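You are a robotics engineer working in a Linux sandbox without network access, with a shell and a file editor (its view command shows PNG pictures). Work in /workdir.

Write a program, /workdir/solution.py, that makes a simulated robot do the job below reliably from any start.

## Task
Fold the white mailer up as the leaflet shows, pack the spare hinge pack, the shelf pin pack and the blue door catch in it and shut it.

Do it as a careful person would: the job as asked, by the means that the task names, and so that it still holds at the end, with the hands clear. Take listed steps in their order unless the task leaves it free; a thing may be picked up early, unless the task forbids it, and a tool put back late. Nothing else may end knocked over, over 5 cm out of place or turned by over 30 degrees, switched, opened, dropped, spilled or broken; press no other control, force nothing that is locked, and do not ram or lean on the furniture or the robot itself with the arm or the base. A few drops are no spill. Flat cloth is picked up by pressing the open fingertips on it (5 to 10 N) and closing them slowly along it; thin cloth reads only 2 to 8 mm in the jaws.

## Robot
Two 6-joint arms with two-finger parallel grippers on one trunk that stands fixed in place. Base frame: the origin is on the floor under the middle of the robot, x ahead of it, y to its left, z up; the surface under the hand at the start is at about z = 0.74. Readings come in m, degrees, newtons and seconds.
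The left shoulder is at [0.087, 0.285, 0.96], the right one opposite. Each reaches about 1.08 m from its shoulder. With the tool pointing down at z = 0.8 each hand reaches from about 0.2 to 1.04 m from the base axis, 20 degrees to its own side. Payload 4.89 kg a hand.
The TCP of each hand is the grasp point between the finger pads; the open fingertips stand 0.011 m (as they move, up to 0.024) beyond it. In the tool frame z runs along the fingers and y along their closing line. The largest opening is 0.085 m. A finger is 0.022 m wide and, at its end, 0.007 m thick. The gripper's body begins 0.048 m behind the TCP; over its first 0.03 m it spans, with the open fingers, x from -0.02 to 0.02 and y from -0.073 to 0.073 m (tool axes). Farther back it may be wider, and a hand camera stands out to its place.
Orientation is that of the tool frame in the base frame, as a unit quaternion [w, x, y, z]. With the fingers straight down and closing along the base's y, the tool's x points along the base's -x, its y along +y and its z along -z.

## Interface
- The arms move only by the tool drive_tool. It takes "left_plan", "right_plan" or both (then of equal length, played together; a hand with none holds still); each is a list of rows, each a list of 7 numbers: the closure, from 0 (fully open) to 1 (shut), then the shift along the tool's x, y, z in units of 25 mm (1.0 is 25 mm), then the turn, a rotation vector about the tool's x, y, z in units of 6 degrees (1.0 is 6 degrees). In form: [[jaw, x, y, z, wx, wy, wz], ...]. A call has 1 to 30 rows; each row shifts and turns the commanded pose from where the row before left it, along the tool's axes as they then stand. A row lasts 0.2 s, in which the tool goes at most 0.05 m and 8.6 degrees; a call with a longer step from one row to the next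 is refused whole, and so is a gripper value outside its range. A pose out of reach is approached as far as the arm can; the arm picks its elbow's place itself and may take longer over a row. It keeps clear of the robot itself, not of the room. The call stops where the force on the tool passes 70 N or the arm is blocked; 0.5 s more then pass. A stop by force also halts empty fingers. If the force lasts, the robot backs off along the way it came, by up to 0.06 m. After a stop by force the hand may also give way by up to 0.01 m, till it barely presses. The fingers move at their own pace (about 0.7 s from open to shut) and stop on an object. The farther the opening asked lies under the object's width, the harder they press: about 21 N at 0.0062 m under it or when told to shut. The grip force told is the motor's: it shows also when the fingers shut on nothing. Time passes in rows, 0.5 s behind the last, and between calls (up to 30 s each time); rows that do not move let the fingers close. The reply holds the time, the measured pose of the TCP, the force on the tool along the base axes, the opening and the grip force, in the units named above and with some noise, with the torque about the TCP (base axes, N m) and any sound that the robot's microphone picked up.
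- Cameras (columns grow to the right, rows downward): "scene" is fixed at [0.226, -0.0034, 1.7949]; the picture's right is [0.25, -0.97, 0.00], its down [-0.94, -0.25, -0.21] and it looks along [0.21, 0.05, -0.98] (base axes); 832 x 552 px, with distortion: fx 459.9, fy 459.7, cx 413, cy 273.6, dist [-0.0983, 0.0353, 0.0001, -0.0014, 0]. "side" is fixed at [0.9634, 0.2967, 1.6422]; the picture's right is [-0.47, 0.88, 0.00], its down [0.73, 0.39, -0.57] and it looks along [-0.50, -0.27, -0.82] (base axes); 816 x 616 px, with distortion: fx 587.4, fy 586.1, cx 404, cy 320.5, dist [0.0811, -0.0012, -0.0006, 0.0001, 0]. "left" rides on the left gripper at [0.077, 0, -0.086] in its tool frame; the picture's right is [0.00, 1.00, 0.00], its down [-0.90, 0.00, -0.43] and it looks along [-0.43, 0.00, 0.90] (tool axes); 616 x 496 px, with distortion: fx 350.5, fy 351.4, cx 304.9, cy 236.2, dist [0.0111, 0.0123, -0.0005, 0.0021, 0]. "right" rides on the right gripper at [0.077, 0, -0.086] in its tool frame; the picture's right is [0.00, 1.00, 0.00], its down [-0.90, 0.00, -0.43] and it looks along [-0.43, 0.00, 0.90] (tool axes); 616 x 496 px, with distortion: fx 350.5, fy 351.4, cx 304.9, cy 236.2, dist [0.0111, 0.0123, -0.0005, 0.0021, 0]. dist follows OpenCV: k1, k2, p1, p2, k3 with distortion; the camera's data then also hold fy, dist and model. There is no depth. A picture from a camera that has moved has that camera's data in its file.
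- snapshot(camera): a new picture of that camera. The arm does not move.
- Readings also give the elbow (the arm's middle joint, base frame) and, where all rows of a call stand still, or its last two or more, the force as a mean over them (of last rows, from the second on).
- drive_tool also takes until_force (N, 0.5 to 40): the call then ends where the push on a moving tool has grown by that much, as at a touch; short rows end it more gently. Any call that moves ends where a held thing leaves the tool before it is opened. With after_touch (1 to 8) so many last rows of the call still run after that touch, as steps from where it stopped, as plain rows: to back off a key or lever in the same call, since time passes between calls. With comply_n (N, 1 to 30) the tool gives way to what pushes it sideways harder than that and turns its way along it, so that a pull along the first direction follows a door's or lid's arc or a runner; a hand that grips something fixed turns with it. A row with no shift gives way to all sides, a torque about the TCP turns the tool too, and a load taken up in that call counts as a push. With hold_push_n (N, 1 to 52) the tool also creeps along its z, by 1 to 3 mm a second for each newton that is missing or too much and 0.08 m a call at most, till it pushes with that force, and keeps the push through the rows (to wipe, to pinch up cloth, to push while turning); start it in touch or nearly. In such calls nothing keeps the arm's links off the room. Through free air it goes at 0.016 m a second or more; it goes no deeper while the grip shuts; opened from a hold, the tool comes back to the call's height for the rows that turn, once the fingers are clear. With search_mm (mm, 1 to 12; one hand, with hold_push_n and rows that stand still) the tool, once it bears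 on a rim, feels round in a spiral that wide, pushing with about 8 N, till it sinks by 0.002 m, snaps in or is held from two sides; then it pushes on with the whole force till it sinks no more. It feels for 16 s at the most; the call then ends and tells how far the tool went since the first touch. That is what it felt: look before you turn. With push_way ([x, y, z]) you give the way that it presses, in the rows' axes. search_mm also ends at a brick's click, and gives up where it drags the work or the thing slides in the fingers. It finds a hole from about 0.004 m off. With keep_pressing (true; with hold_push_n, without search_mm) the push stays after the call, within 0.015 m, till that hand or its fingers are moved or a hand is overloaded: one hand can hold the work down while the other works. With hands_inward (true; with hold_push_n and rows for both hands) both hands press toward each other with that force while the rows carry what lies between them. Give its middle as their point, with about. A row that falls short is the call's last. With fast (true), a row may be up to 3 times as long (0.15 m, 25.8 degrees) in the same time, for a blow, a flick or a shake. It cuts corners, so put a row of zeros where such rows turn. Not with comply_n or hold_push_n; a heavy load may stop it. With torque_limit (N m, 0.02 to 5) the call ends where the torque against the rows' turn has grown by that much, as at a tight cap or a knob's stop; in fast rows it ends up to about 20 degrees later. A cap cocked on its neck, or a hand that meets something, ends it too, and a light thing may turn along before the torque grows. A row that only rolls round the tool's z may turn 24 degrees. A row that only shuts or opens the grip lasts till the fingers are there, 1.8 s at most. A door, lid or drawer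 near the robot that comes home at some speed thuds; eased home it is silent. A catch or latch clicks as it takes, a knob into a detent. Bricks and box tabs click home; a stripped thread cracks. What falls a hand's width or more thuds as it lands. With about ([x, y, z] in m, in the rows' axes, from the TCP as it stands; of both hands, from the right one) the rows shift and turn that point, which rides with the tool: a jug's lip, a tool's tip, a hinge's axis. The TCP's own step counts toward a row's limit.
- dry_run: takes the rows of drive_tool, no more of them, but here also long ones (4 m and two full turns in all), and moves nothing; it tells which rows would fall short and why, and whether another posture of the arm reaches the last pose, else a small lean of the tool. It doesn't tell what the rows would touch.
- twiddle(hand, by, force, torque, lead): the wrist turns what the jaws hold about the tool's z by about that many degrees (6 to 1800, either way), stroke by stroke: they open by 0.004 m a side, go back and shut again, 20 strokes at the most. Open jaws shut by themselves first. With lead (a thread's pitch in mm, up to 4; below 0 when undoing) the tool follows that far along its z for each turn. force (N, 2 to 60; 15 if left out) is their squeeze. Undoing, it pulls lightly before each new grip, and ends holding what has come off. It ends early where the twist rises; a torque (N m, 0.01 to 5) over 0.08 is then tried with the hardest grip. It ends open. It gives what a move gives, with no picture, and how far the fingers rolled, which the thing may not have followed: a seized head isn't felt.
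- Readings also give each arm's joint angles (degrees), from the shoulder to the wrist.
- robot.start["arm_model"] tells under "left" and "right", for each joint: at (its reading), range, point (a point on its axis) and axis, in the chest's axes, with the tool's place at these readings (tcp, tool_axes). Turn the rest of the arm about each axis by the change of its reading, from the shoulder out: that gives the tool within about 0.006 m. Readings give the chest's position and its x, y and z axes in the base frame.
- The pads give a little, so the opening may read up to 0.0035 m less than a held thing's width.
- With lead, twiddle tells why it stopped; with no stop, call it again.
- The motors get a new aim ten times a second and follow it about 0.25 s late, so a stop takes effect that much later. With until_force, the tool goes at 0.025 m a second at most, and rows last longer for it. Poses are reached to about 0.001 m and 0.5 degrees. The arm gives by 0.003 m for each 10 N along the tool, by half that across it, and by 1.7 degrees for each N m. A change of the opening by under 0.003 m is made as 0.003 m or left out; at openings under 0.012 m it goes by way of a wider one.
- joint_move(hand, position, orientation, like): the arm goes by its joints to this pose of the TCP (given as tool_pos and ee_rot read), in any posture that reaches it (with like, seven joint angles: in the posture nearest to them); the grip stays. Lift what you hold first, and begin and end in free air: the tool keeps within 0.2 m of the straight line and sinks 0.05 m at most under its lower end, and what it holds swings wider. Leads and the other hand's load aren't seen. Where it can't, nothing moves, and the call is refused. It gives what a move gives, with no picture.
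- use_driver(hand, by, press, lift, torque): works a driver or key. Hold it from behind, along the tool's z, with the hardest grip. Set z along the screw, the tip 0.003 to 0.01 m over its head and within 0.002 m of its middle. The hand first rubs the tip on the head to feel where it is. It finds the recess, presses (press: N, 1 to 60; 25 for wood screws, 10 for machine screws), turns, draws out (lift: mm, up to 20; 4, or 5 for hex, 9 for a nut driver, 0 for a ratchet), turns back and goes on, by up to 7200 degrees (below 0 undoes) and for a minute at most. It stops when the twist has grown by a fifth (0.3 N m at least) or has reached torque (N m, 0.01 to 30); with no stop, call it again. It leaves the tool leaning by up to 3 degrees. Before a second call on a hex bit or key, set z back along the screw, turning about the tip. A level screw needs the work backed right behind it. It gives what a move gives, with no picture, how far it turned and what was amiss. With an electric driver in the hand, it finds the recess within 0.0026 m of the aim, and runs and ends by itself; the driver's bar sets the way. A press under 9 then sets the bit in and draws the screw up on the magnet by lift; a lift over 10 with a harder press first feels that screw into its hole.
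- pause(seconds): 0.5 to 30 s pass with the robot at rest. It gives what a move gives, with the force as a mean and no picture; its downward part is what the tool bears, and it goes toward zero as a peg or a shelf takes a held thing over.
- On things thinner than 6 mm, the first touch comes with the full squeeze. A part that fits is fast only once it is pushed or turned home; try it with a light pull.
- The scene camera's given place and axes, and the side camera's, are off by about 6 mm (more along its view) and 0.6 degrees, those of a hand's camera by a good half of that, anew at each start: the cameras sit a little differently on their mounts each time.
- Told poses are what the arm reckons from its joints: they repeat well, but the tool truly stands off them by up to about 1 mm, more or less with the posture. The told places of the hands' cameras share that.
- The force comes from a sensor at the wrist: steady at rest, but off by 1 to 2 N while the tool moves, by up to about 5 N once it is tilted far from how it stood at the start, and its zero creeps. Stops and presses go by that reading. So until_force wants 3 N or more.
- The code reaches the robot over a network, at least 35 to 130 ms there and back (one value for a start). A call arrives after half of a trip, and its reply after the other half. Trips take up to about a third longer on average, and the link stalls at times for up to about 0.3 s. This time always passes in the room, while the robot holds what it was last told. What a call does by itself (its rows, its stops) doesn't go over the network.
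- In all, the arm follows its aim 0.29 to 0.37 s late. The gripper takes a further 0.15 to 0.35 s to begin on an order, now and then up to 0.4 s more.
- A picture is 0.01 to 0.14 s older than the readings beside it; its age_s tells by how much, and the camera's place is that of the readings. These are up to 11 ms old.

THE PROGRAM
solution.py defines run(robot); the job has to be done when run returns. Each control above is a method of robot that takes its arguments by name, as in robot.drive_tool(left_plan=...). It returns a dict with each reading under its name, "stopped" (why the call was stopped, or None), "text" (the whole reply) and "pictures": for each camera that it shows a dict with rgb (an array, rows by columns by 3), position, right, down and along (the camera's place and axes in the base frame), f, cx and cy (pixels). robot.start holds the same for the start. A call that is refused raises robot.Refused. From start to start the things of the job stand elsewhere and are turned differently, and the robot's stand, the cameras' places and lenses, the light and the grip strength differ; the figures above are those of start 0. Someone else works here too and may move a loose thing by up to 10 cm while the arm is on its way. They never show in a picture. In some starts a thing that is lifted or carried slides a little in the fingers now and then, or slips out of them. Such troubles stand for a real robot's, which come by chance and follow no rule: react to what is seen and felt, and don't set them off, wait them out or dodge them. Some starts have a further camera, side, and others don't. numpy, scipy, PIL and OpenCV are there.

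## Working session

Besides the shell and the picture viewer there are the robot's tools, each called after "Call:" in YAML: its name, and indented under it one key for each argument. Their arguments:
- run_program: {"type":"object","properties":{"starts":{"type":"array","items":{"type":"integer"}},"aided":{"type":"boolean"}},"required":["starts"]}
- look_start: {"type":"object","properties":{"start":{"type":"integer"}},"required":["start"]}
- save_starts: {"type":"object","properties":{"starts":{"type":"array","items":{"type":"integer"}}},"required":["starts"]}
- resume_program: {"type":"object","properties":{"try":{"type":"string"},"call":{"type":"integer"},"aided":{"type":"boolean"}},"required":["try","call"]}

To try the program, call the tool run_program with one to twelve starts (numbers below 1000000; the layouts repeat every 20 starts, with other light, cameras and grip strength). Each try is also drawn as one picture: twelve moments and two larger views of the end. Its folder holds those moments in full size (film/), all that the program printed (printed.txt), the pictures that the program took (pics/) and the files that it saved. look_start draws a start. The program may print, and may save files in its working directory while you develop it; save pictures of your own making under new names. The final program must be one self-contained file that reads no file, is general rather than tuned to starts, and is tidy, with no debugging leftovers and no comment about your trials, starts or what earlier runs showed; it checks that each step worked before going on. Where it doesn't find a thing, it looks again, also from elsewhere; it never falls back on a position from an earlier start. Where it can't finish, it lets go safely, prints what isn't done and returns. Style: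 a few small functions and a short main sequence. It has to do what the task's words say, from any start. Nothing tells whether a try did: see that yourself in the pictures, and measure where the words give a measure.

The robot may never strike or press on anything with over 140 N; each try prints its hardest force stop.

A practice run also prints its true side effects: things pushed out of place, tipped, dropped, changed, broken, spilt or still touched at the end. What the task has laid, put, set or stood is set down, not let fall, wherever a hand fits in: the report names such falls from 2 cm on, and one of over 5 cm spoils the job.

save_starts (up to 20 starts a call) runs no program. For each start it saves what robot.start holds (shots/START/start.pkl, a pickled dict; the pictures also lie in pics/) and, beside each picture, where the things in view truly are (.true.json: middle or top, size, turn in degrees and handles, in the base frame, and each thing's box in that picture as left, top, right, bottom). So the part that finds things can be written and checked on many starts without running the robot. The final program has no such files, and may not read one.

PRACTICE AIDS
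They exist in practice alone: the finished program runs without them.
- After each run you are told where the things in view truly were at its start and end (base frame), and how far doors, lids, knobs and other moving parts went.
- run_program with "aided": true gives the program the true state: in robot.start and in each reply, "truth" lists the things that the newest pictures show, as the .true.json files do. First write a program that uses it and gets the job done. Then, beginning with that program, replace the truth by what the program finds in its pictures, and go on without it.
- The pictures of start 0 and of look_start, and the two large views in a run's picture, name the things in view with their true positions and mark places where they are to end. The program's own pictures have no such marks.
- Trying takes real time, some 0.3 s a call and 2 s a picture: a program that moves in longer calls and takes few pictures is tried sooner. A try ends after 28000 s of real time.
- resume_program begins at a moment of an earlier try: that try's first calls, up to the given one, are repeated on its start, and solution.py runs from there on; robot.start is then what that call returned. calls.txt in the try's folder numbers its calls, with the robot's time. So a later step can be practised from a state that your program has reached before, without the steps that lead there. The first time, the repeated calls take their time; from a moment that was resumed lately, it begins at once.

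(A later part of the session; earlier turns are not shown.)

```bash
cd /workdir && ls && cat lib.py lib2.py
```

```text
__pycache__
dev.py
exp19.py
full.py
geo.py
lg
lib.py
lib2.py
lq
mock.py
pics
runs
shots
solution.py
start0
steps.py
v21
v25
import numpy as np, cv2
from scipy.spatial.transform import Rotation as Rot
DOWN=np.array([[-1.,0,0],[0,1,0],[0,0,-1]])
def rot(axis,deg):
    a=np.asarray(axis,float); return Rot.from_rotvec(a/np.linalg.norm(a)*np.radians(deg)).as_matrix()
def quat2R(q): return Rot.from_quat([q[1],q[2],q[3],q[0]]).as_matrix()
def R2quat(R):
    q=Rot.from_matrix(R).as_quat(); return [float(q[3]),float(q[0]),float(q[1]),float(q[2])]
def axes(z,y):
    z=np.asarray(z,float); z=z/np.linalg.norm(z); y=np.asarray(y,float); y=y-z*(y@z); y/=np.linalg.norm(y)
    return np.stack([np.cross(y,z),y,z],1)
def log(*a):
    with open('log.txt','a') as f: print(*a,file=f)
class Bot:
    def __init__(s,robot):
        s.r=robot; s.last=robot.start; s.cmd={}; s.jaw={}; s.n=0; s.M=Frame(0,0,0)
        for h in ('left','right'):
            s.cmd[h]=s.pose(h); s.jaw[h]=float(np.clip(1-s.last[h+'_gripper_width']/0.085,0,1))
    def pose(s,h): return np.array(s.last[h+'_tool_pos']),quat2R(s.last[h+'_ee_rot'])
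    def force(s,h): return np.array(s.last[h+'_contact_force'])
    def rows(s,h,poses,jaws):
        p,R=s.cmd[h]; out=[]
        for (q,Q),j in zip(poses,jaws):
            out.append([float(j)]+list(map(float,R.T@(q-p)/0.025))+list(map(float,np.degrees(Rot.from_matrix(R.T@Q).as_rotvec())/6)))
            p,R=q,Q
        return out
    def go(s,step=0.04,astep=8,tag='',**kw):
        ways={h:kw.pop(h) for h in ('left','right') if h in kw}
        ways={h:(w if isinstance(w,list) else [w]) for h,w in ways.items()}
        K=max(len(w) for w in ways.values())
        cur={h:(s.cmd[h][0],s.cmd[h][1],s.jaw[h]) for h in ways}; seq={h:[] for h in ways}
        for k in range(K):
            nxt={}
            n=1
            for h,w in ways.items():
                t=w[min(k,len(w)-1)]
                p=cur[h][0] if t[0] is None else np.asarray(t[0],float); R=cur[h][1] if t[1] is None else t[1]; j=t[2] if len(t)>2 else cur[h][2]
                nxt[h]=(p,R,j)
                n=max(n,int(np.ceil(np.linalg.norm(p-cur[h][0])/step-1e-6)),int(np.ceil(np.degrees(Rot.from_matrix(cur[h][1].T@R).magnitude())/astep-1e-6)))
            for h in ways:
                p0,R0,j0=cur[h]; p,R,j=nxt[h]; w=Rot.from_matrix(R0.T@R).as_rotvec()
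                for i in range(1,n+1):
                    seq[h].append((p0+(p-p0)*i/n,R0@Rot.from_rotvec(w*i/n).as_matrix(),j0+(j-j0)*i/n))
            cur=nxt
        N=len(next(iter(seq.values())))
        for a in range(0,N,30):
            args={h+'_plan':s.rows(h,[(p,R) for p,R,j in q[a:a+30]],[j for p,R,j in q[a:a+30]]) for h,q in seq.items()}
            s.last=s.r.drive_tool(**args,**kw); s.n+=1
            for h,q in seq.items():
                p,R,j=q[a:a+30][-1]; s.jaw[h]=j
                m=s.pose(h)
                log(f"[{s.n}] {tag} {h[0]} t={s.last['clock']:.1f} e={np.linalg.norm(m[0]-p)*1000:.1f} a={np.degrees(Rot.from_matrix(m[1].T@R).magnitude()):.1f} F={' '.join('%.1f'%v for v in s.M.R.T@s.force(h))} w={s.last[h+'_gripper_width']*1000:.0f} {'' if not s.last['stopped'] else 'STOP '+s.last['stopped'][:70]}")
                slack=np.linalg.norm(m[0]-p)>0.004+0.0006*np.linalg.norm(s.force(h))
                s.cmd[h]=m if (s.last['stopped'] or 'hold_push_n' in kw or slack) else (p,R)
            t=[l for l in s.last['text'].split('\n') if any(k in l.lower() for k in ('sound','hear','click','short'))]
            if t: log('TEXT',t)
            if s.last['stopped']:
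                if not getattr(s,'said',0): s.said=1; log(s.last['stopped'])
                if 'held thing' in s.last['stopped']:
                    import re
                    k=a+int(re.search(r'row (\d+)',s.last['stopped']).group(1))-1
                    return s.go(step,astep,tag,**{h:q[min(k,N-1):] for h,q in seq.items()},**kw)
                break
        return s.last
    def snap(s,cam):
        s.last={**s.last,**s.r.snapshot(camera=cam)}; s.n+=1
        return s.last['pictures'][cam]
    def truth(s): return {t['name']:t for t in s.last.get('truth',[])}
SHORT={'front wall':'F','back wall':'B','lid':'lid','tuck flap':'tuck'}
for sd in ('left','right'):
    for a,c in (('front ear','fe'),('back ear','be'),('outer wall','ow'),('wall top','wt'),('inner wall','iw'),('lid wing','wing')): SHORT[sd+' '+a]=sd[0].upper()+c
def show(b,tag='',cams=()):
    T={}
    for c in cams:
        b.snap(c); T.update(b.truth())
    T.update(b.truth())
    m=T.get('white mailer',{})
    log('   ##',tag,'hold',(b.M.R.T@b.force(getattr(b,'holder','left'))).round(0),b.M.inv(m['centre']).round(0)[:2] if m else '',m.get('yaw'),m.get('tilt'),' '.join(f"{v}={T['white mailer '+k]['now']:.1f}" for k,v in SHORT.items() if 'white mailer '+k in T and abs(T['white mailer '+k]['now'])>0.3))
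    return T
class Frame:
    def __init__(s,x,y,yaw,z=0.74): s.o=np.array([x,y,z]); s.R=rot([0,0,1],yaw); s.yaw=yaw
    def p(s,x,y,z): return s.o+s.R@np.array([x,y,z])/1000
    def inv(s,p): return s.R.T@(np.asarray(p)-s.o)*1000
    def d(s,*v): return s.R@np.array(v,float)
    def tip(s,pt,R,jaw=1.0,off=(0,0,24)):
        Rw=s.R@R
        return (s.p(*pt)-Rw@np.array(off)/1000,Rw,jaw)
def tool(cam,lean=0,to=0):
    """mailer-frame tool: camera side toward azimuth cam (deg from +X); body leaning by lean toward azimuth to"""
    c=np.radians(cam); x=np.array([np.cos(c),np.sin(c),0]); z=np.array([0,0,-1.])
    R=np.stack([x,np.cross(z,x),z],1); t=np.radians(to)
    return rot([-np.sin(t),np.cos(t),0],lean)@R
def dry(b,**ways):
    """ways: hand -> list of (p,R,jaw), equal length"""
    args={h+'_plan':b.rows(h,[(t[0],t[1]) for t in w],[t[2] for t in w]) for h,w in ways.items()}
    try: return b.r.dry_run(**args)
    except b.r.Refused as e: return {'text':'REFUSED '+str(e)}
def true_frame(T):
    m=T['white mailer']; c=np.array(m['centre']); yaw=m['yaw']
    ref={'left inner wall':(-178,0),'right inner wall':(178,0),'left wall top':(-171.3,0),'right wall top':(171.3,0),'left outer wall':(-108.3,0),'right outer wall':(108.3,0),'back wall':(0,66.5),'front wall':(0,-66.5),'lid':(0,129.4),'tuck flap':(0,259.1),'left lid wing':(-97,192.8),'right lid wing':(97,192.8),'left back ear':(-105,98.7),'right back ear':(105,98.7)}
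    A=[(0,0)];B=[c[:2]]
    for k,v in ref.items():
        t=T.get('white mailer '+k)
        if t and t['pivot'][2]<0.7435 and abs(np.hypot(*v)/1000-np.linalg.norm(np.array(t['pivot'][:2])-c[:2]))<0.0015: A.append(v);B.append(t['pivot'][:2])
    A=np.array(A)/1000;B=np.array(B)
    if len(A)>3:
        a=A-A.mean(0);bb=B-B.mean(0); yaw=np.degrees(np.arctan2((a[:,0]*bb[:,1]-a[:,1]*bb[:,0]).sum(),(a*bb).sum()))
        c=B.mean(0)-rot([0,0,1],yaw)[:2,:2]@A.mean(0)
    return Frame(c[0],c[1],yaw)
def tipat(b,h,off=(0,0,24),cmd=False):
    p,R=b.cmd[h] if cmd else b.pose(h); return b.M.inv(p+R@np.array(off)/1000)
cs=lambda a:np.array([np.cos(np.radians(a)),np.sin(np.radians(a))])
def press(b,h,n,rows=2):
    return b.go(**{h:[(None,None)]*rows},hold_push_n=n,keep_pressing=True,push_way=list(map(float,b.cmd[h][1].T@[0,0,-1.])))
from lib import *
import lib
NOM={'ang':{},'play':(),'b':None}
def nominal(b,play='',**ang): NOM['ang'].update(ang); NOM['play']=play.split(); NOM['b']=b
def tipz(w): return 24.2-57.15*(1-np.sqrt(1-((w/2-5)/57.15)**2))
MX=np.diag([-1.,1,1]); MY=np.diag([1.,-1,1])
class Side:
    """mailer frame seen from one side; s=-1 mirrors X and swaps hands"""
    def __init__(o,b,s): o.b=b; o.s=s; o.work,o.other=('right','left') if s>0 else ('left','right'); o.n='R' if s>0 else 'L'; b.holder=o.other
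    def pose(o,pt,R,gap=0,at=(0,0)):
        if o.s<0: pt=(-pt[0],pt[1],pt[2]); R=MX@R@MY; at=(at[0],-at[1])
        return o.b.M.tip(pt,R,1-gap/85,(*at,tipz(gap)))
    def go(o,work=None,other=None,**kw):
        kw.setdefault('step',0.045)
        return o.b.go(**{h:w for h,w in ((o.work,work),(o.other,other)) if w is not None},**kw)
    def tip(o,at=(0,0),h=None): return tipat(o.b,h or o.work,(at[0],at[1]*o.s,24))*[o.s,1,1]
    def force(o,h=None): return o.b.M.R.T@o.b.force(h or o.work)*[o.s,1,1]
    def shift(o,dx,dy): o.b.M.o=o.b.M.p(dx*o.s,dy,0)
def lowest(R,gap=0):
    return 11*abs(R[2,0])+(gap/2+6.5)*abs(R[2,1])
def wait(b,t): b.last=b.r.pause(seconds=t); b.n+=1
def unhold(S):
    b=S.b; h=S.other
    b.go(**{h:[(b.cmd[h][0]+[0,0,0.03],None),(None,None)]}); b.cmd[h]=b.pose(h)
def hold(S,xy,R,N,work=None,via=(),z=3,top=70):
    z+=lowest(R)
    S.go(work,list(via)+[S.pose((*xy,top),R),S.pose((*xy,z+6),R)])
    S.go(None,S.pose((*xy,z-4),R),step=0.01); press(S.b,S.other,N)
def pry(S,hinge,az,R,end,flip=False,N=20,first=13):
    out=cs(az); hinge=np.array(hinge,float); T=tool(az+180*flip); at=(11 if flip else -11,0)
    P=lambda r,z:S.pose((*(hinge+out*r),z),T,0,at)
    f0=S.force(); S.go([P(R+7,4),P(R+6,-0.8),P(R-4,-0.8),P(R-first,-0.8),P(R-first,-0.8)],step=0.03); r=R-first
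    for k in range(2):
        n=(S.force()-f0)[:2]@out
        if n>N-3: break
        r-=min(8,(N-n)/2); S.go([P(r,-0.8)]*2)
    r1=(S.tip(at)[:2]-hinge)@out; c=r1-r; S.shift(*(out*(r1-R))); log('N %.1f z %.1f shift %.1f c %.1f'%(n,S.tip(at)[2],r1-R,c))
    A=lambda a:P(*((R-np.interp(a,[0,30,90],[c,c,3.5]))*cs(a)+[0,np.interp(a,[0,40],[-0.8,1.5])]))
    S.go([A(a) for a in (4,9,15,22,30,38,46,54,63,72,81,90,100,110) if a<=end],step=0.04)
    return P
def fix(b,cams=('scene',)):
    T=show(b,'',cams)
    if 'white mailer' in T: b.M=true_frame(T)
    return T
def heard(b):
    t=[l for l in b.last['text'].split('\n') if any(k in l.lower() for k in ('sound','hear','click','microphone'))]
    if t: log('SOUND',t,[k for k in b.last if not k.startswith(('left','right'))])
```

```bash
cd /workdir && cat steps.py full.py mock.py
```

```text
from lib2 import *
FRONT=tool(-90)
V={}
def park(S,side=1): return S.pose((230*side,-40,150),FRONT)
def crush(S,P,deep=11):
    S.go([P(-37.5,36),P(-37.5,28),P(-37.5,20),P(-37.5,deep)],step=0.01); wait(S.b,4); show(S.b)
def sweep(S,P,R,end):
    def W(a):
        if a>90: return P(*(np.array([0,1.5])+(R-13)*cs(a)+1.5*cs(a-90)))
        r,z=R*cs(a)+1.5*cs(a-90); return P(r,max(0.5,z-11.5))
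    S.go([P(*((R+9)*cs(63))),P(R+9,45),P(R+6,2)]); show(S.b)
    S.go([W(a) for a in (10,22,35,48,62,76,90,105,120,(120+end)/2,end)],step=0.025)
    return W
def front(b,s):
    S=Side(b,s); T=FRONT; nominal(b,'F Lfe Rfe')
    hold(S,(20,22),tool(180,35,135),45,[S.pose((30,-150,70),T),S.pose((30,-148,10),T)])
    P=pry(S,(30,-66.4),-90,63,63); W=sweep(S,P,63,135); show(b,'',('scene',))
    crush(S,P)
    S.go([W(a) for a in (135,110,95,80)],step=0.03); S.go([P(30,100)]); nominal(b,F=90,Lfe=-30,Rfe=-30); fix(b)
def back(b,s):
    S=Side(b,s); T=FRONT; nominal(b,'tuck')
    S.go([S.pose((200,-80,130),T)]); unhold(S)
    hold(S,(-10,150),tool(180,38,215),45,[S.pose((220,250,110),T),S.pose((0,334,60),T),S.pose((0,334,10),T)],top=40)
    P=pry(S,(0,259.1),90,57,63,True,first=9); W=sweep(S,P,57,122); wait(b,2); show(b); nominal(b,'tuck',tuck=62)
    S.go([W(95),P(35,60),P(35,80),S.pose((0,274,85),T)],step=0.04); unhold(S); fix(b)
    G=lambda y,z,l=0,w=0,at=0:S.pose((-30,y,z),tool(0,l,-90),w,(0,at))
    hold(S,(-205,10),tool(180,30,180),40,[G(274,85,0,85),G(274,20,0,85)],top=40)
    S.go([G(266,20,0,55),G(262,20,0,30),G(259.1,20,0,10),G(259.1,20,0,0),G(259.1,20,0,0)]); nominal(b,'tuck lid B Lbe Rbe Lwing Rwing')
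    def C(a):
        l=np.interp(a,[30,88],[0,20]); return G(*(np.array([66.5,1.5])+194*cs(a)+18.5*cs(90+l)),l)
    S.go([C(a) for a in (6,12,20,28,36,44,52,60,72,84,93)]); show(b,'',('scene',)); wait(b,2)
    S.go([C(a) for a in (80,66,54)]); nominal(b,'tuck',B=47,tuck=52)
    p,R,j=C(54); S.go([(p,R,0.3),(p,R,0.0),(p+[0,0,0.06],R,0.0)]); fix(b); nominal(b)
    P=lambda r,z,l=10:S.pose((0,66.5+r,z),tool(0,l,90),0,(0,6.5))
    S.go([P(205,240,0),P(205,120,15)]); nominal(b,'tuck lid B Lbe Rbe Lwing Rwing')
    S.go([P(130,75,15),P(60,55,15),P(0,55,15),P(-25,51,10),P(-40,44,10)]); show(b)
    S.go([P(-45,36),P(-48,28),P(-50,20),P(-50,V.get('deep',12))],step=0.01); wait(b,4); show(b)
    S.go([P(-42,43),P(-25,55),P(0,58,15),P(20,58,15)],step=0.03); nominal(b,B=90,Lbe=-30,Rbe=-30)
    S.go([P(110,110),S.pose((240,170,130),tool(0))]); fix(b)
def swing(S,hinge,sy,z,orient,angles,rho=45):
    """fold a flap about a vertical hinge; sy=+1 folds toward +Y"""
    out=[]
    for e in angles:
        R=orient(e); d=np.array([cs(e)[0],sy*cs(e)[1],0]); m=np.array([cs(e)[1],-sy*cs(e)[0],0])
        a,c=R[:,0]@m,R[:,1]@m
        out.append(S.pose(np.array([*hinge,z])+rho*d+1.5*m,R,0,(-11*np.clip(4*a,-1,1),-11*np.clip(4*c,-1,1))))
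    return out
BASE=tool(235,18,235)
def take_over(S,N=25,work=None,x=-20):
    hold(S,(x,4),BASE,N,work,via=[S.pose((-130,-85,130),BASE),S.pose((-20,-30,90),BASE)],top=20)
def hand_over(S):
    """holder leaves for its parking place"""
    unhold(S); S.go([park(S)],[S.pose((-20,-30,90),BASE),S.pose((-130,-85,130),BASE),park(S,-1)])
def ears(b,s):
    S=Side(b,s); n=S.n; O=lambda e:tool(np.interp(e,[40,165],[0,-30]),np.interp(e,[60,165],[41,30]),np.interp(e,[50,165],[0,-70]))
    w=swing(S,(105,71),-1,30,O,[-55,-35,-15,10,35,55,75,95,115,130,145,160,170])
    take_over(S,25,[S.pose((260,60,130),tool(-30,20,0)),S.pose((225,135,80),O(0)),S.pose((190,130,40),O(0))],-35); nominal(b,n+'be')
    S.go(w,step=0.03); wait(b,2); show(b,'',('scene',))
    S.go([w[-3],w[-5],w[-6]],step=0.03); nominal(b,n+'be',**{n+'be':92})
    S.go([S.pose((150,0,70),O(95)),S.pose((160,-70,110),tool(-70,10,0))]); show(b); nominal(b)
    w=swing(S,(105,-71),1,30,lambda e:FRONT,[-55,-35,-15,10,35,55,75,95,115,130,145,160,170])
    S.go([S.pose((135,-125,100),FRONT),w[0]]); nominal(b,n+'fe')
    S.go(w[1:],step=0.03); wait(b,2); show(b)
    S.go([w[-3],w[-5],w[-6]],step=0.03); nominal(b,n+'fe',**{n+'fe':92})
    S.go([S.pose((135,-35,100),FRONT)]); nominal(b); fix(b)
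def square(b,s):
    S=Side(b,s); F=lambda y,z:S.pose((80,y,z),tool(-90,10,0),0,(-11,0)); nominal(b,'F')
    S.go([F(-90,100),F(-90,45),F(-76,45),F(-65,45),F(-65,45),F(-70,45),F(-85,45),F(-85,100)]); show(b)
    B=lambda y,x=142:S.pose((x,y,150),tool(0,12,0),0,(0,6.5)); nominal(b,n_wing(S))
    S.go([S.pose((200,-40,130),tool(-60)),B(40,215),B(120,215),B(120),B(90),B(72),B(58),B(58)]); show(b)
    S.go([B(68),B(80),B(100),B(100,215)]); nominal(b); fix(b)
def n_wing(S): return S.n+'wing'
def side(b,s):
    S=Side(b,s); T=tool(0); n=S.n
    S.go([S.pose((258,-6,110),T),S.pose((258,-6,10),T)]); press(b,S.other,40); nominal(b,f'{n}iw {n}wt {n}ow')
    P=pry(S,(178,-6),0,62,63,N=15,first=10); W=sweep(S,P,62,143); wait(b,3); show(b)
    G=lambda x,z,l=0,w=0,y=0:S.pose((x,-4,z),rot([0,1,0],l)@tool(-90,8,-90),w,(0,y))
    S.go([W(110),P(20,85),G(182,90,0,60),G(182,22,0,60)]); fix(b)
    S.go([G(180,22,0,35),G(178,22,0,10),G(178,22),G(178,22)])
    def C(a,w=0):
        l=np.interp(a,[0,50],[0,-15]); return G(*(np.array([108.3,1.5])+69.7*cs(a)+20.5*cs(90-l)),l,w)
    S.go([C(a) for a in (10,20,30,40,50,60,70,79,87,87,87,87)]); show(b)
    def O(x,z,l,w,y=30,f=22): return S.pose((x,y,z),rot([0,1,0],l)@tool(-90,f,-90),w,(0,-w/2))
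    S.go([C(72),C(58),C(44),C(44,25),C(44,50),O(181,70,0,60,5,12),O(182,50,20,85,18,17),O(168,33,46,85)],step=0.03); show(b)
    S.go([O(*(np.array([108.3,1.5])+r*cs(a)),l,85) for a,r,l in ((38,62,47),(50,60,47),(63,59,47),(76,58,46))]+[O(110,59,45,85)],step=0.015); show(b,'',('scene',))
    K=lambda z,w,f=45,l=0:O(min(110,105+w/2),z,l,w,30,f)
    S.go([K(59,70,22,45),K(59,55,22,45),K(59,55,22,45),K(60,52,32,20),K(59,48,42,5),K(46,46)],step=0.01); show(b)
    S.go([K(38,40),K(33,34),K(32,22),K(32,10),K(32,2),K(32,2)],step=0.006); show(b)
    Q=lambda x,z,w,l=0:S.pose((x,30,z),rot([0,1,0],l)@tool(-90,45,-90),w)
    S.go([Q(106,22,2)]*2+[Q(110,17,15,-3)]*4+[Q(106,17,2)]*2,step=0.005); show(b)
    for z in (9,4,0):
        S.go([Q(105,z,2)]*2,step=0.004); show(b)
        if 'click' in b.last['text']: break
    S.go([Q(105,z,20),Q(105,22,24),Q(105,34,28)]); show(b); nominal(b,**{n+'ow':90,n+'wt':90,n+'iw':90,n+'fe':90,n+'be':90})
    S.go([O(120,60,0,30,15,35),O(120,90,0,30,0,15),S.pose((150,-40,120),FRONT,30)],step=0.03); fix(b,('scene',S.work))
def wing(b,s):
    S=Side(b,s); n=S.n; O=lambda e:tool(np.interp(e,[30,150],[0,-40]),np.interp(e,[20,110],[35,39]),np.interp(e,[20,130],[0,-62]))
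    w=swing(S,(97,66.5),-1,124,O,[-45,-25,-10,5,20,35,55,75,95,115,130,145,160,172,182],40)
    S.go([S.pose((220,0,130),O(0)),S.pose((215,120,128),O(0)),w[0]]); nominal(b,n+'wing lid')
    S.go(w[1:6],step=0.03); show(b); S.go(w[6:],step=0.03); wait(b,2); show(b,'',('scene',))
    S.go([w[-3],w[-5],w[-7],w[-8]],step=0.03); nominal(b,n+'wing',**{n+'wing':92})
    S.go([S.pose((170,0,130),O(60))]); nominal(b); fix(b)
ITEMS={'spare hinge pack':(50,0,(-33,3),18),'shelf pin pack':(42,0,(36,17),22),'blue door catch':(50,90,(34,-33),0)}
def pack(b,name):
    T=fix(b); t=T.get(name) or b.seen[name]; width,turn,spot,off=ITEMS[name]; M=b.M
    xy=M.inv(t['centre'])[:2]; s=1 if xy[0]>0 else -1; h='right' if s>0 else 'left'
    cam=(t['yaw']-M.yaw+turn+180)%180-180; xy=xy+off*cs(cam); spot=np.array(spot)-[0,off]
    def at(xy,z,cam,w): return M.tip((*xy,z),tool(cam,10,cam),1-w/85,(0,0,tipz(width)))
    b.go(**{h:[at(xy,130,cam,width+28),at(xy,40,cam,width+28),at(xy,5,cam,width+28)]},step=0.04)
    b.go(**{h:[at(xy,5,cam,width+10),at(xy,5,cam,width-7),(None,None),(None,None)]})
    b.go(**{h:[at(xy,30,cam,width-7),at(xy,100,cam,width-7),at((s*170,-50),100,-90,width-7),at((spot[0],-40),95,-90,width-7),at((spot[0],min(spot[1],-15)),78,-90,width-7),at(spot,40,-90,width-7),at(spot,15,-90,width-7)]},step=0.04)
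    b.go(**{h:[at(spot,5,-90,width-7)]},until_force=5)
    b.go(**{h:[(None,None,1-(width+7)/85),(None,None)]})
    b.go(**{h:[at(spot,35,-90,width+7),at((spot[0],-30),90,-90,width+7),at((s*170,-50),120,-90,width+7),M.tip((s*230,-40,150),FRONT)]},step=0.04)
def shut(b,s,X=-40):
    S=Side(b,s); fix(b); nominal(b,'Lwt Low Liw Lfe')
    def grip(phi,th,l,d,w=None):
        H=np.array([66.5,64.5])+129.7*cs(180-phi); t=cs(180-phi+th); P=H+d*t+1.5*cs(90-phi+th)
        n=cs(90-phi); w=w or ((H-P)@n+2.5)/(cs(l)@n)
        return P,w
    def A(phi,th,l,d=34,w=None):
        P,w=grip(phi,th,l,d,w); return S.pose((X,*P),tool(0,l,-90),w,(0,w/2))
    H=tool(180,18,180); E=lambda z:S.pose((-102,-35,z),H,0,(-11,0))
    S.go([S.pose((200,0,280),tool(0)),S.pose((X,36,275),tool(0,-20,-90),70,(0,35))],[S.pose((-190,-40,120),H),E(80)])
    S.go(None,E(64),step=0.01); press(b,S.other,35); log(S.tip((-11,0),S.other).round(1)); nominal(b,'lid tuck Lwing Rwing')
    S.go([A(90,th,-22,d,w) for th,d,w in ((36,52,70),(50,46,70),(62,44,70),(75,42,66),(90,40,60),(103,38,54))]+[A(90,115,-22,36)],step=0.015); show(b,'',('scene',))
    L=lambda phi:np.interp(phi,[25,90],[15,-22])
    S.go([A(phi,115,L(phi)) for phi in (83,76,68,60,52,44)],step=0.02); show(b,'',('scene',))
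    S.go([A(phi,115,L(phi)) for phi in (37,31,25,20)],step=0.02); show(b,'',('scene',S.work))
    P,w=grip(20,115,15,34); Q=P+w*cs(15); r=np.linalg.norm(Q-[66.5,64.5])
    D=lambda phi,l=0,w=70:S.pose((X,*(np.array([66.5,64.5])+r*cs(180-phi)+2.5*cs(90-phi))),tool(0,l,-90),w,(0,-w/2))
    S.go([D(20,10,w+8),D(20,0,w+20),D(20,-8,w+20)]); show(b)
    unhold(S); S.go(None,[S.pose((-190,-40,120),H),park(S,-1)])
    S.go([D(a,-8,w+20) for a in (14,8,3,0,-3)],step=0.01); show(b); wait(b,4)
    S.go([D(6,-8,w+20),S.pose((X,-20,130),tool(0),w+20),park(S)]); wait(b,3); show(b,'',('scene','side'))
import sys,os,time
sys.path.insert(0,'/workdir')
from steps import *
def run(robot):
    b=Bot(robot); t0=time.time(); log(time.ctime()); b.seen=b.truth()
    b.M=true_frame(b.truth()); NOM['ang'].clear()
    front(b,-1); back(b,-1); unhold(Side(b,-1)); ears(b,-1); hand_over(Side(b,-1))
    ears(b,1); square(b,1); side(b,1); hand_over(Side(b,1))
    take_over(Side(b,-1)); side(b,-1); wing(b,-1); hand_over(Side(b,-1))
    take_over(Side(b,1)); wing(b,1); hand_over(Side(b,1))
    for name in ITEMS: pack(b,name)
    shut(b,1)
    log(time.time()-t0)
import sys,os,runpy,copy
sys.path.insert(0,'/workdir')
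import numpy as np
from scipy.spatial.transform import Rotation as Rot
import dev
from lib import quat2R,R2quat
class Kin:
    def __init__(s,m,chest):
        k=[0,1,3,4,5,6]; s.at=np.array(m['at'])[k]; s.rng=np.array(m['range'])[k]; s.pt=np.array(m['point'])[k]+chest; s.ax=np.array(m['axis'])[k]
        s.ax/=np.linalg.norm(s.ax,axis=1)[:,None]; s.tcp=np.array(m['tcp'])+chest; s.R=Rot.from_matrix(np.array(m['tool_axes']).T).as_matrix()
    def fk(s,q):
        R=np.eye(3);t=np.zeros(3);P=[];A=[]
        Rs=Rot.from_rotvec(s.ax*np.radians(q-s.at)[:,None]).as_matrix()
        for i in range(6):
            P.append(R@s.pt[i]+t);A.append(R@s.ax[i]); t=t+R@(s.pt[i]-Rs[i]@s.pt[i]);R=R@Rs[i]
        return R@s.tcp+t,R@s.R,np.array(P),np.array(A)
    def ik(s,p,R,q):
        q=q.copy()
        for it in range(25):
            a,B,P,A=s.fk(q); e=np.r_[p-a,0.3*Rot.from_matrix(R@B.T).as_rotvec()]
            if np.linalg.norm(e)<2e-5: break
            J=np.vstack([np.cross(A,a-P).T,0.3*A.T]); d=np.linalg.solve(J.T@J+1e-6*np.eye(6),J.T@e)
            q+=np.degrees(d*min(1,0.4/np.abs(d).max()))
        return q,np.linalg.norm(e)
class Refused(Exception): pass
class Mock:
    Refused=Refused
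    def __init__(s,n):
        s.start=dev.start(n); s.T=list(dev.truth(n).values()); s.start['truth']=s.T; s.t=0; s.calls=0; s.dir={}
        s.kin={h:Kin(s.start['arm_model'][h],np.array(s.start['chest position'])) for h in ('left','right')}
        s.q={h:k.at.copy() for h,k in s.kin.items()}; s.P={h:(np.array(s.start[h+'_tool_pos']),quat2R(s.start[h+'_ee_rot'])) for h in s.kin}; s.w={h:0.085 for h in s.kin}
    def reply(s,**k):
        r={'stopped':None,'text':'','clock':s.t,'truth':s.T,'pictures':{}}
        for h in s.kin:
            r.update({h+'_tool_pos':list(s.P[h][0]),h+'_ee_rot':R2quat(s.P[h][1]),h+'_contact_force':[0,0,0],h+'_moment':[0,0,0],h+'_gripper_width':s.w[h],h+'_grasp_force':0,h+'_joint angles':list(np.insert(s.q[h],2,0))})
        for h in s.kin:
            p,R=s.P[h]
            if p[2]+R[2,2]*0.0242<0.7396 and h in s.dir: r[h+'_contact_force']=list(-20*s.dir[h]); r[h+'_tool_pos']=list(p-0.007*s.dir[h])
        r.update(k); return r
    def drive_tool(s,left_plan=None,right_plan=None,**kw):
        s.calls+=1
        s.moving=[h for h,p in (('left',left_plan),('right',right_plan)) if p]
        if left_plan and right_plan: assert len(left_plan)==len(right_plan)
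        N=len(left_plan or right_plan); assert 1<=N<=30; k=3 if kw.get('fast') else 1; said=set(); worst={}
        for i in range(N//2+1 if 'until_force' in kw and N>1 else N):
            for h,plan in (('left',left_plan),('right',right_plan)):
                if not plan: continue
                r=np.array(plan[i]); p,R=s.P[h]
                assert 0<=r[0]<=1 and np.linalg.norm(r[1:4])*0.025<=0.05*k and (np.linalg.norm(r[4:])*6<=8.6*k or (abs(r[4])+abs(r[5])<1e-6 and abs(r[6])*6<=24)),r
                d=R@r[1:4]*[1,1,0]
                if np.linalg.norm(d)>0.05: s.dir[h]=d/np.linalg.norm(d)
                s.P[h]=(p+R@r[1:4]*0.025,R@Rot.from_rotvec(np.radians(r[4:]*6)).as_matrix()); s.w[h]=0.085*(1-r[0])
                q,e=s.kin[h].ik(*s.P[h],s.q[h]); rng=s.kin[h].rng; jump=np.abs(q-s.q[h]).max(); s.q[h]=q
                if (e>1e-3 or (q<rng[:,0]+3).any() or (q>rng[:,1]-3).any() or abs(np.sin(np.radians(q[4])))<0.2 or jump>35) and h not in said: said.add(h); print('MOCK call',s.calls,'row',i,h,'q',q.round(0),'err',round(e,4),'jump',round(jump))
            for key,d,what in s.gaps():
                if d<worst.get(key,(1e9,))[0]: worst[key]=(d,i,what)
        s.t+=0.2*N+0.7
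        import traceback
        where=' '.join(f'{f.name}:{f.lineno}' for f in traceback.extract_stack() if f.filename.endswith(('steps.py',)))
        bad=[f"{k}={v[0]:.0f}@{v[1]}{v[2]}" for k,v in worst.items() if v[0]<{'hands':6,'table':4,'arms':0,'leaflet':15,'card':4}[k.split()[0]]]
        if bad: print('MOCK',s.calls,where,'|',', '.join(bad).replace('card ','').replace('left ','l.').replace('right ','r.'))
        for k,v in {}.items():
            if v[0]<{'hands':6,'table':4,'arms':0,'leaflet':15,'card':4}[k.split()[0]]: print('MOCK call',s.calls,k,np.round(v[0]),'row',v[1],v[2])
        return s.reply()
    def links(s,h):
        a,B,P,A=s.kin[h].fk(s.q[h]); z=B[:,2]; sg=np.sign(A[2]@(P[3]-P[4])); n=A[2]*sg
        w2=a-z*0.242; w1=P[4]; f1=w1+n*0.127; el=P[2]
        seg=[(a-z*0.14,w2-z*0.01,.042),(w2+(w2-w1)*0.1,w1,.042),(w1-n*0.01,f1+n*0.01,.042),(f1,el,.042)]
        return np.vstack([np.linspace(p,q,20) for p,q,r in seg])
    def gaps(s):
        import geo
        from scipy.spatial import cKDTree
        H={h:geo.hand_points(*s.P[h],s.w[h]) for h in s.kin}; out=[]
        A={h:np.vstack(list(v.values())) for h,v in H.items()}; L={h:s.links(h) for h in s.kin}
        if np.linalg.norm(s.P['left'][0]-s.P['right'][0])<0.4:
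            T=cKDTree(A['left']); out.append(min((('hands',T.query(Q,distance_upper_bound=0.03)[0].min()*1000,n) for n,Q in H['right'].items()),key=lambda t:t[1]))
        out.append(('arms',(cKDTree(L['left']).query(L['right'])[0].min()-0.09)*1000,''))
        for h,o in (('left','right'),('right','left')):
            out.append(('arms hand',(cKDTree(L[h]).query(A[o][::5])[0].min()-0.055)*1000,h))
            out.append(('table '+h,min((Q[:,2].min()-0.74)*1000 for n,Q in H[h].items() if n!='pad'),''))
            out.append(('table arm '+h,(L[h][:,2].min()-0.74-0.06)*1000,''))
        import lib2
        N=lib2.NOM
        if N['b'] is not None:
            M=N['b'].M; key=str(sorted(N['ang'].items()))
            if getattr(s,'key',None)!=key: s.key=key; s.trees={k:cKDTree(P) for k,P in geo.mailer_points(N['ang']).items()}
            for h in s.kin:
                if h not in s.moving: continue
                Hm={n:(Q-M.o)@M.R*1000 for n,Q in H[h].items()}; Hm['arm']=(L[h]-M.o)@M.R*1000
                for k,T in s.trees.items():
                    if k in N['play']: continue
                    flat=T.maxes[2]<4
                    for n,Q in Hm.items():
                        if flat and n=='pad': continue
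                        r=50 if n=='arm' else 1.5
                        Q=Q[((Q>T.mins-r-8)&(Q<T.maxes+r+8)).all(1)]
                        if len(Q): out.append((f'card {h} {n}-{k}',T.query(Q,distance_upper_bound=r+8)[0].min()-r,''))
        return out
    def pause(s,seconds): s.calls+=1; s.t+=seconds; return s.reply()
    def snapshot(s,camera): s.calls+=1; return {'stopped':None,'text':'','truth':s.T,'pictures':{camera:s.start['pictures'].get(camera)}}
    def dry_run(s,**k): s.calls+=1; return {'text':'every row is in reach'}
if __name__=='__main__':
    os.makedirs('/tmp/mock',exist_ok=True); os.chdir('/tmp/mock')
    for n in map(int,sys.argv[1:]):
        if os.path.exists('log.txt'): os.remove('log.txt')
        m=Mock(n); runpy.run_path(os.environ.get('PROG','/workdir/solution.py'))['run'](m); print('start',n,'ok; calls',m.calls,'time',round(m.t))
```

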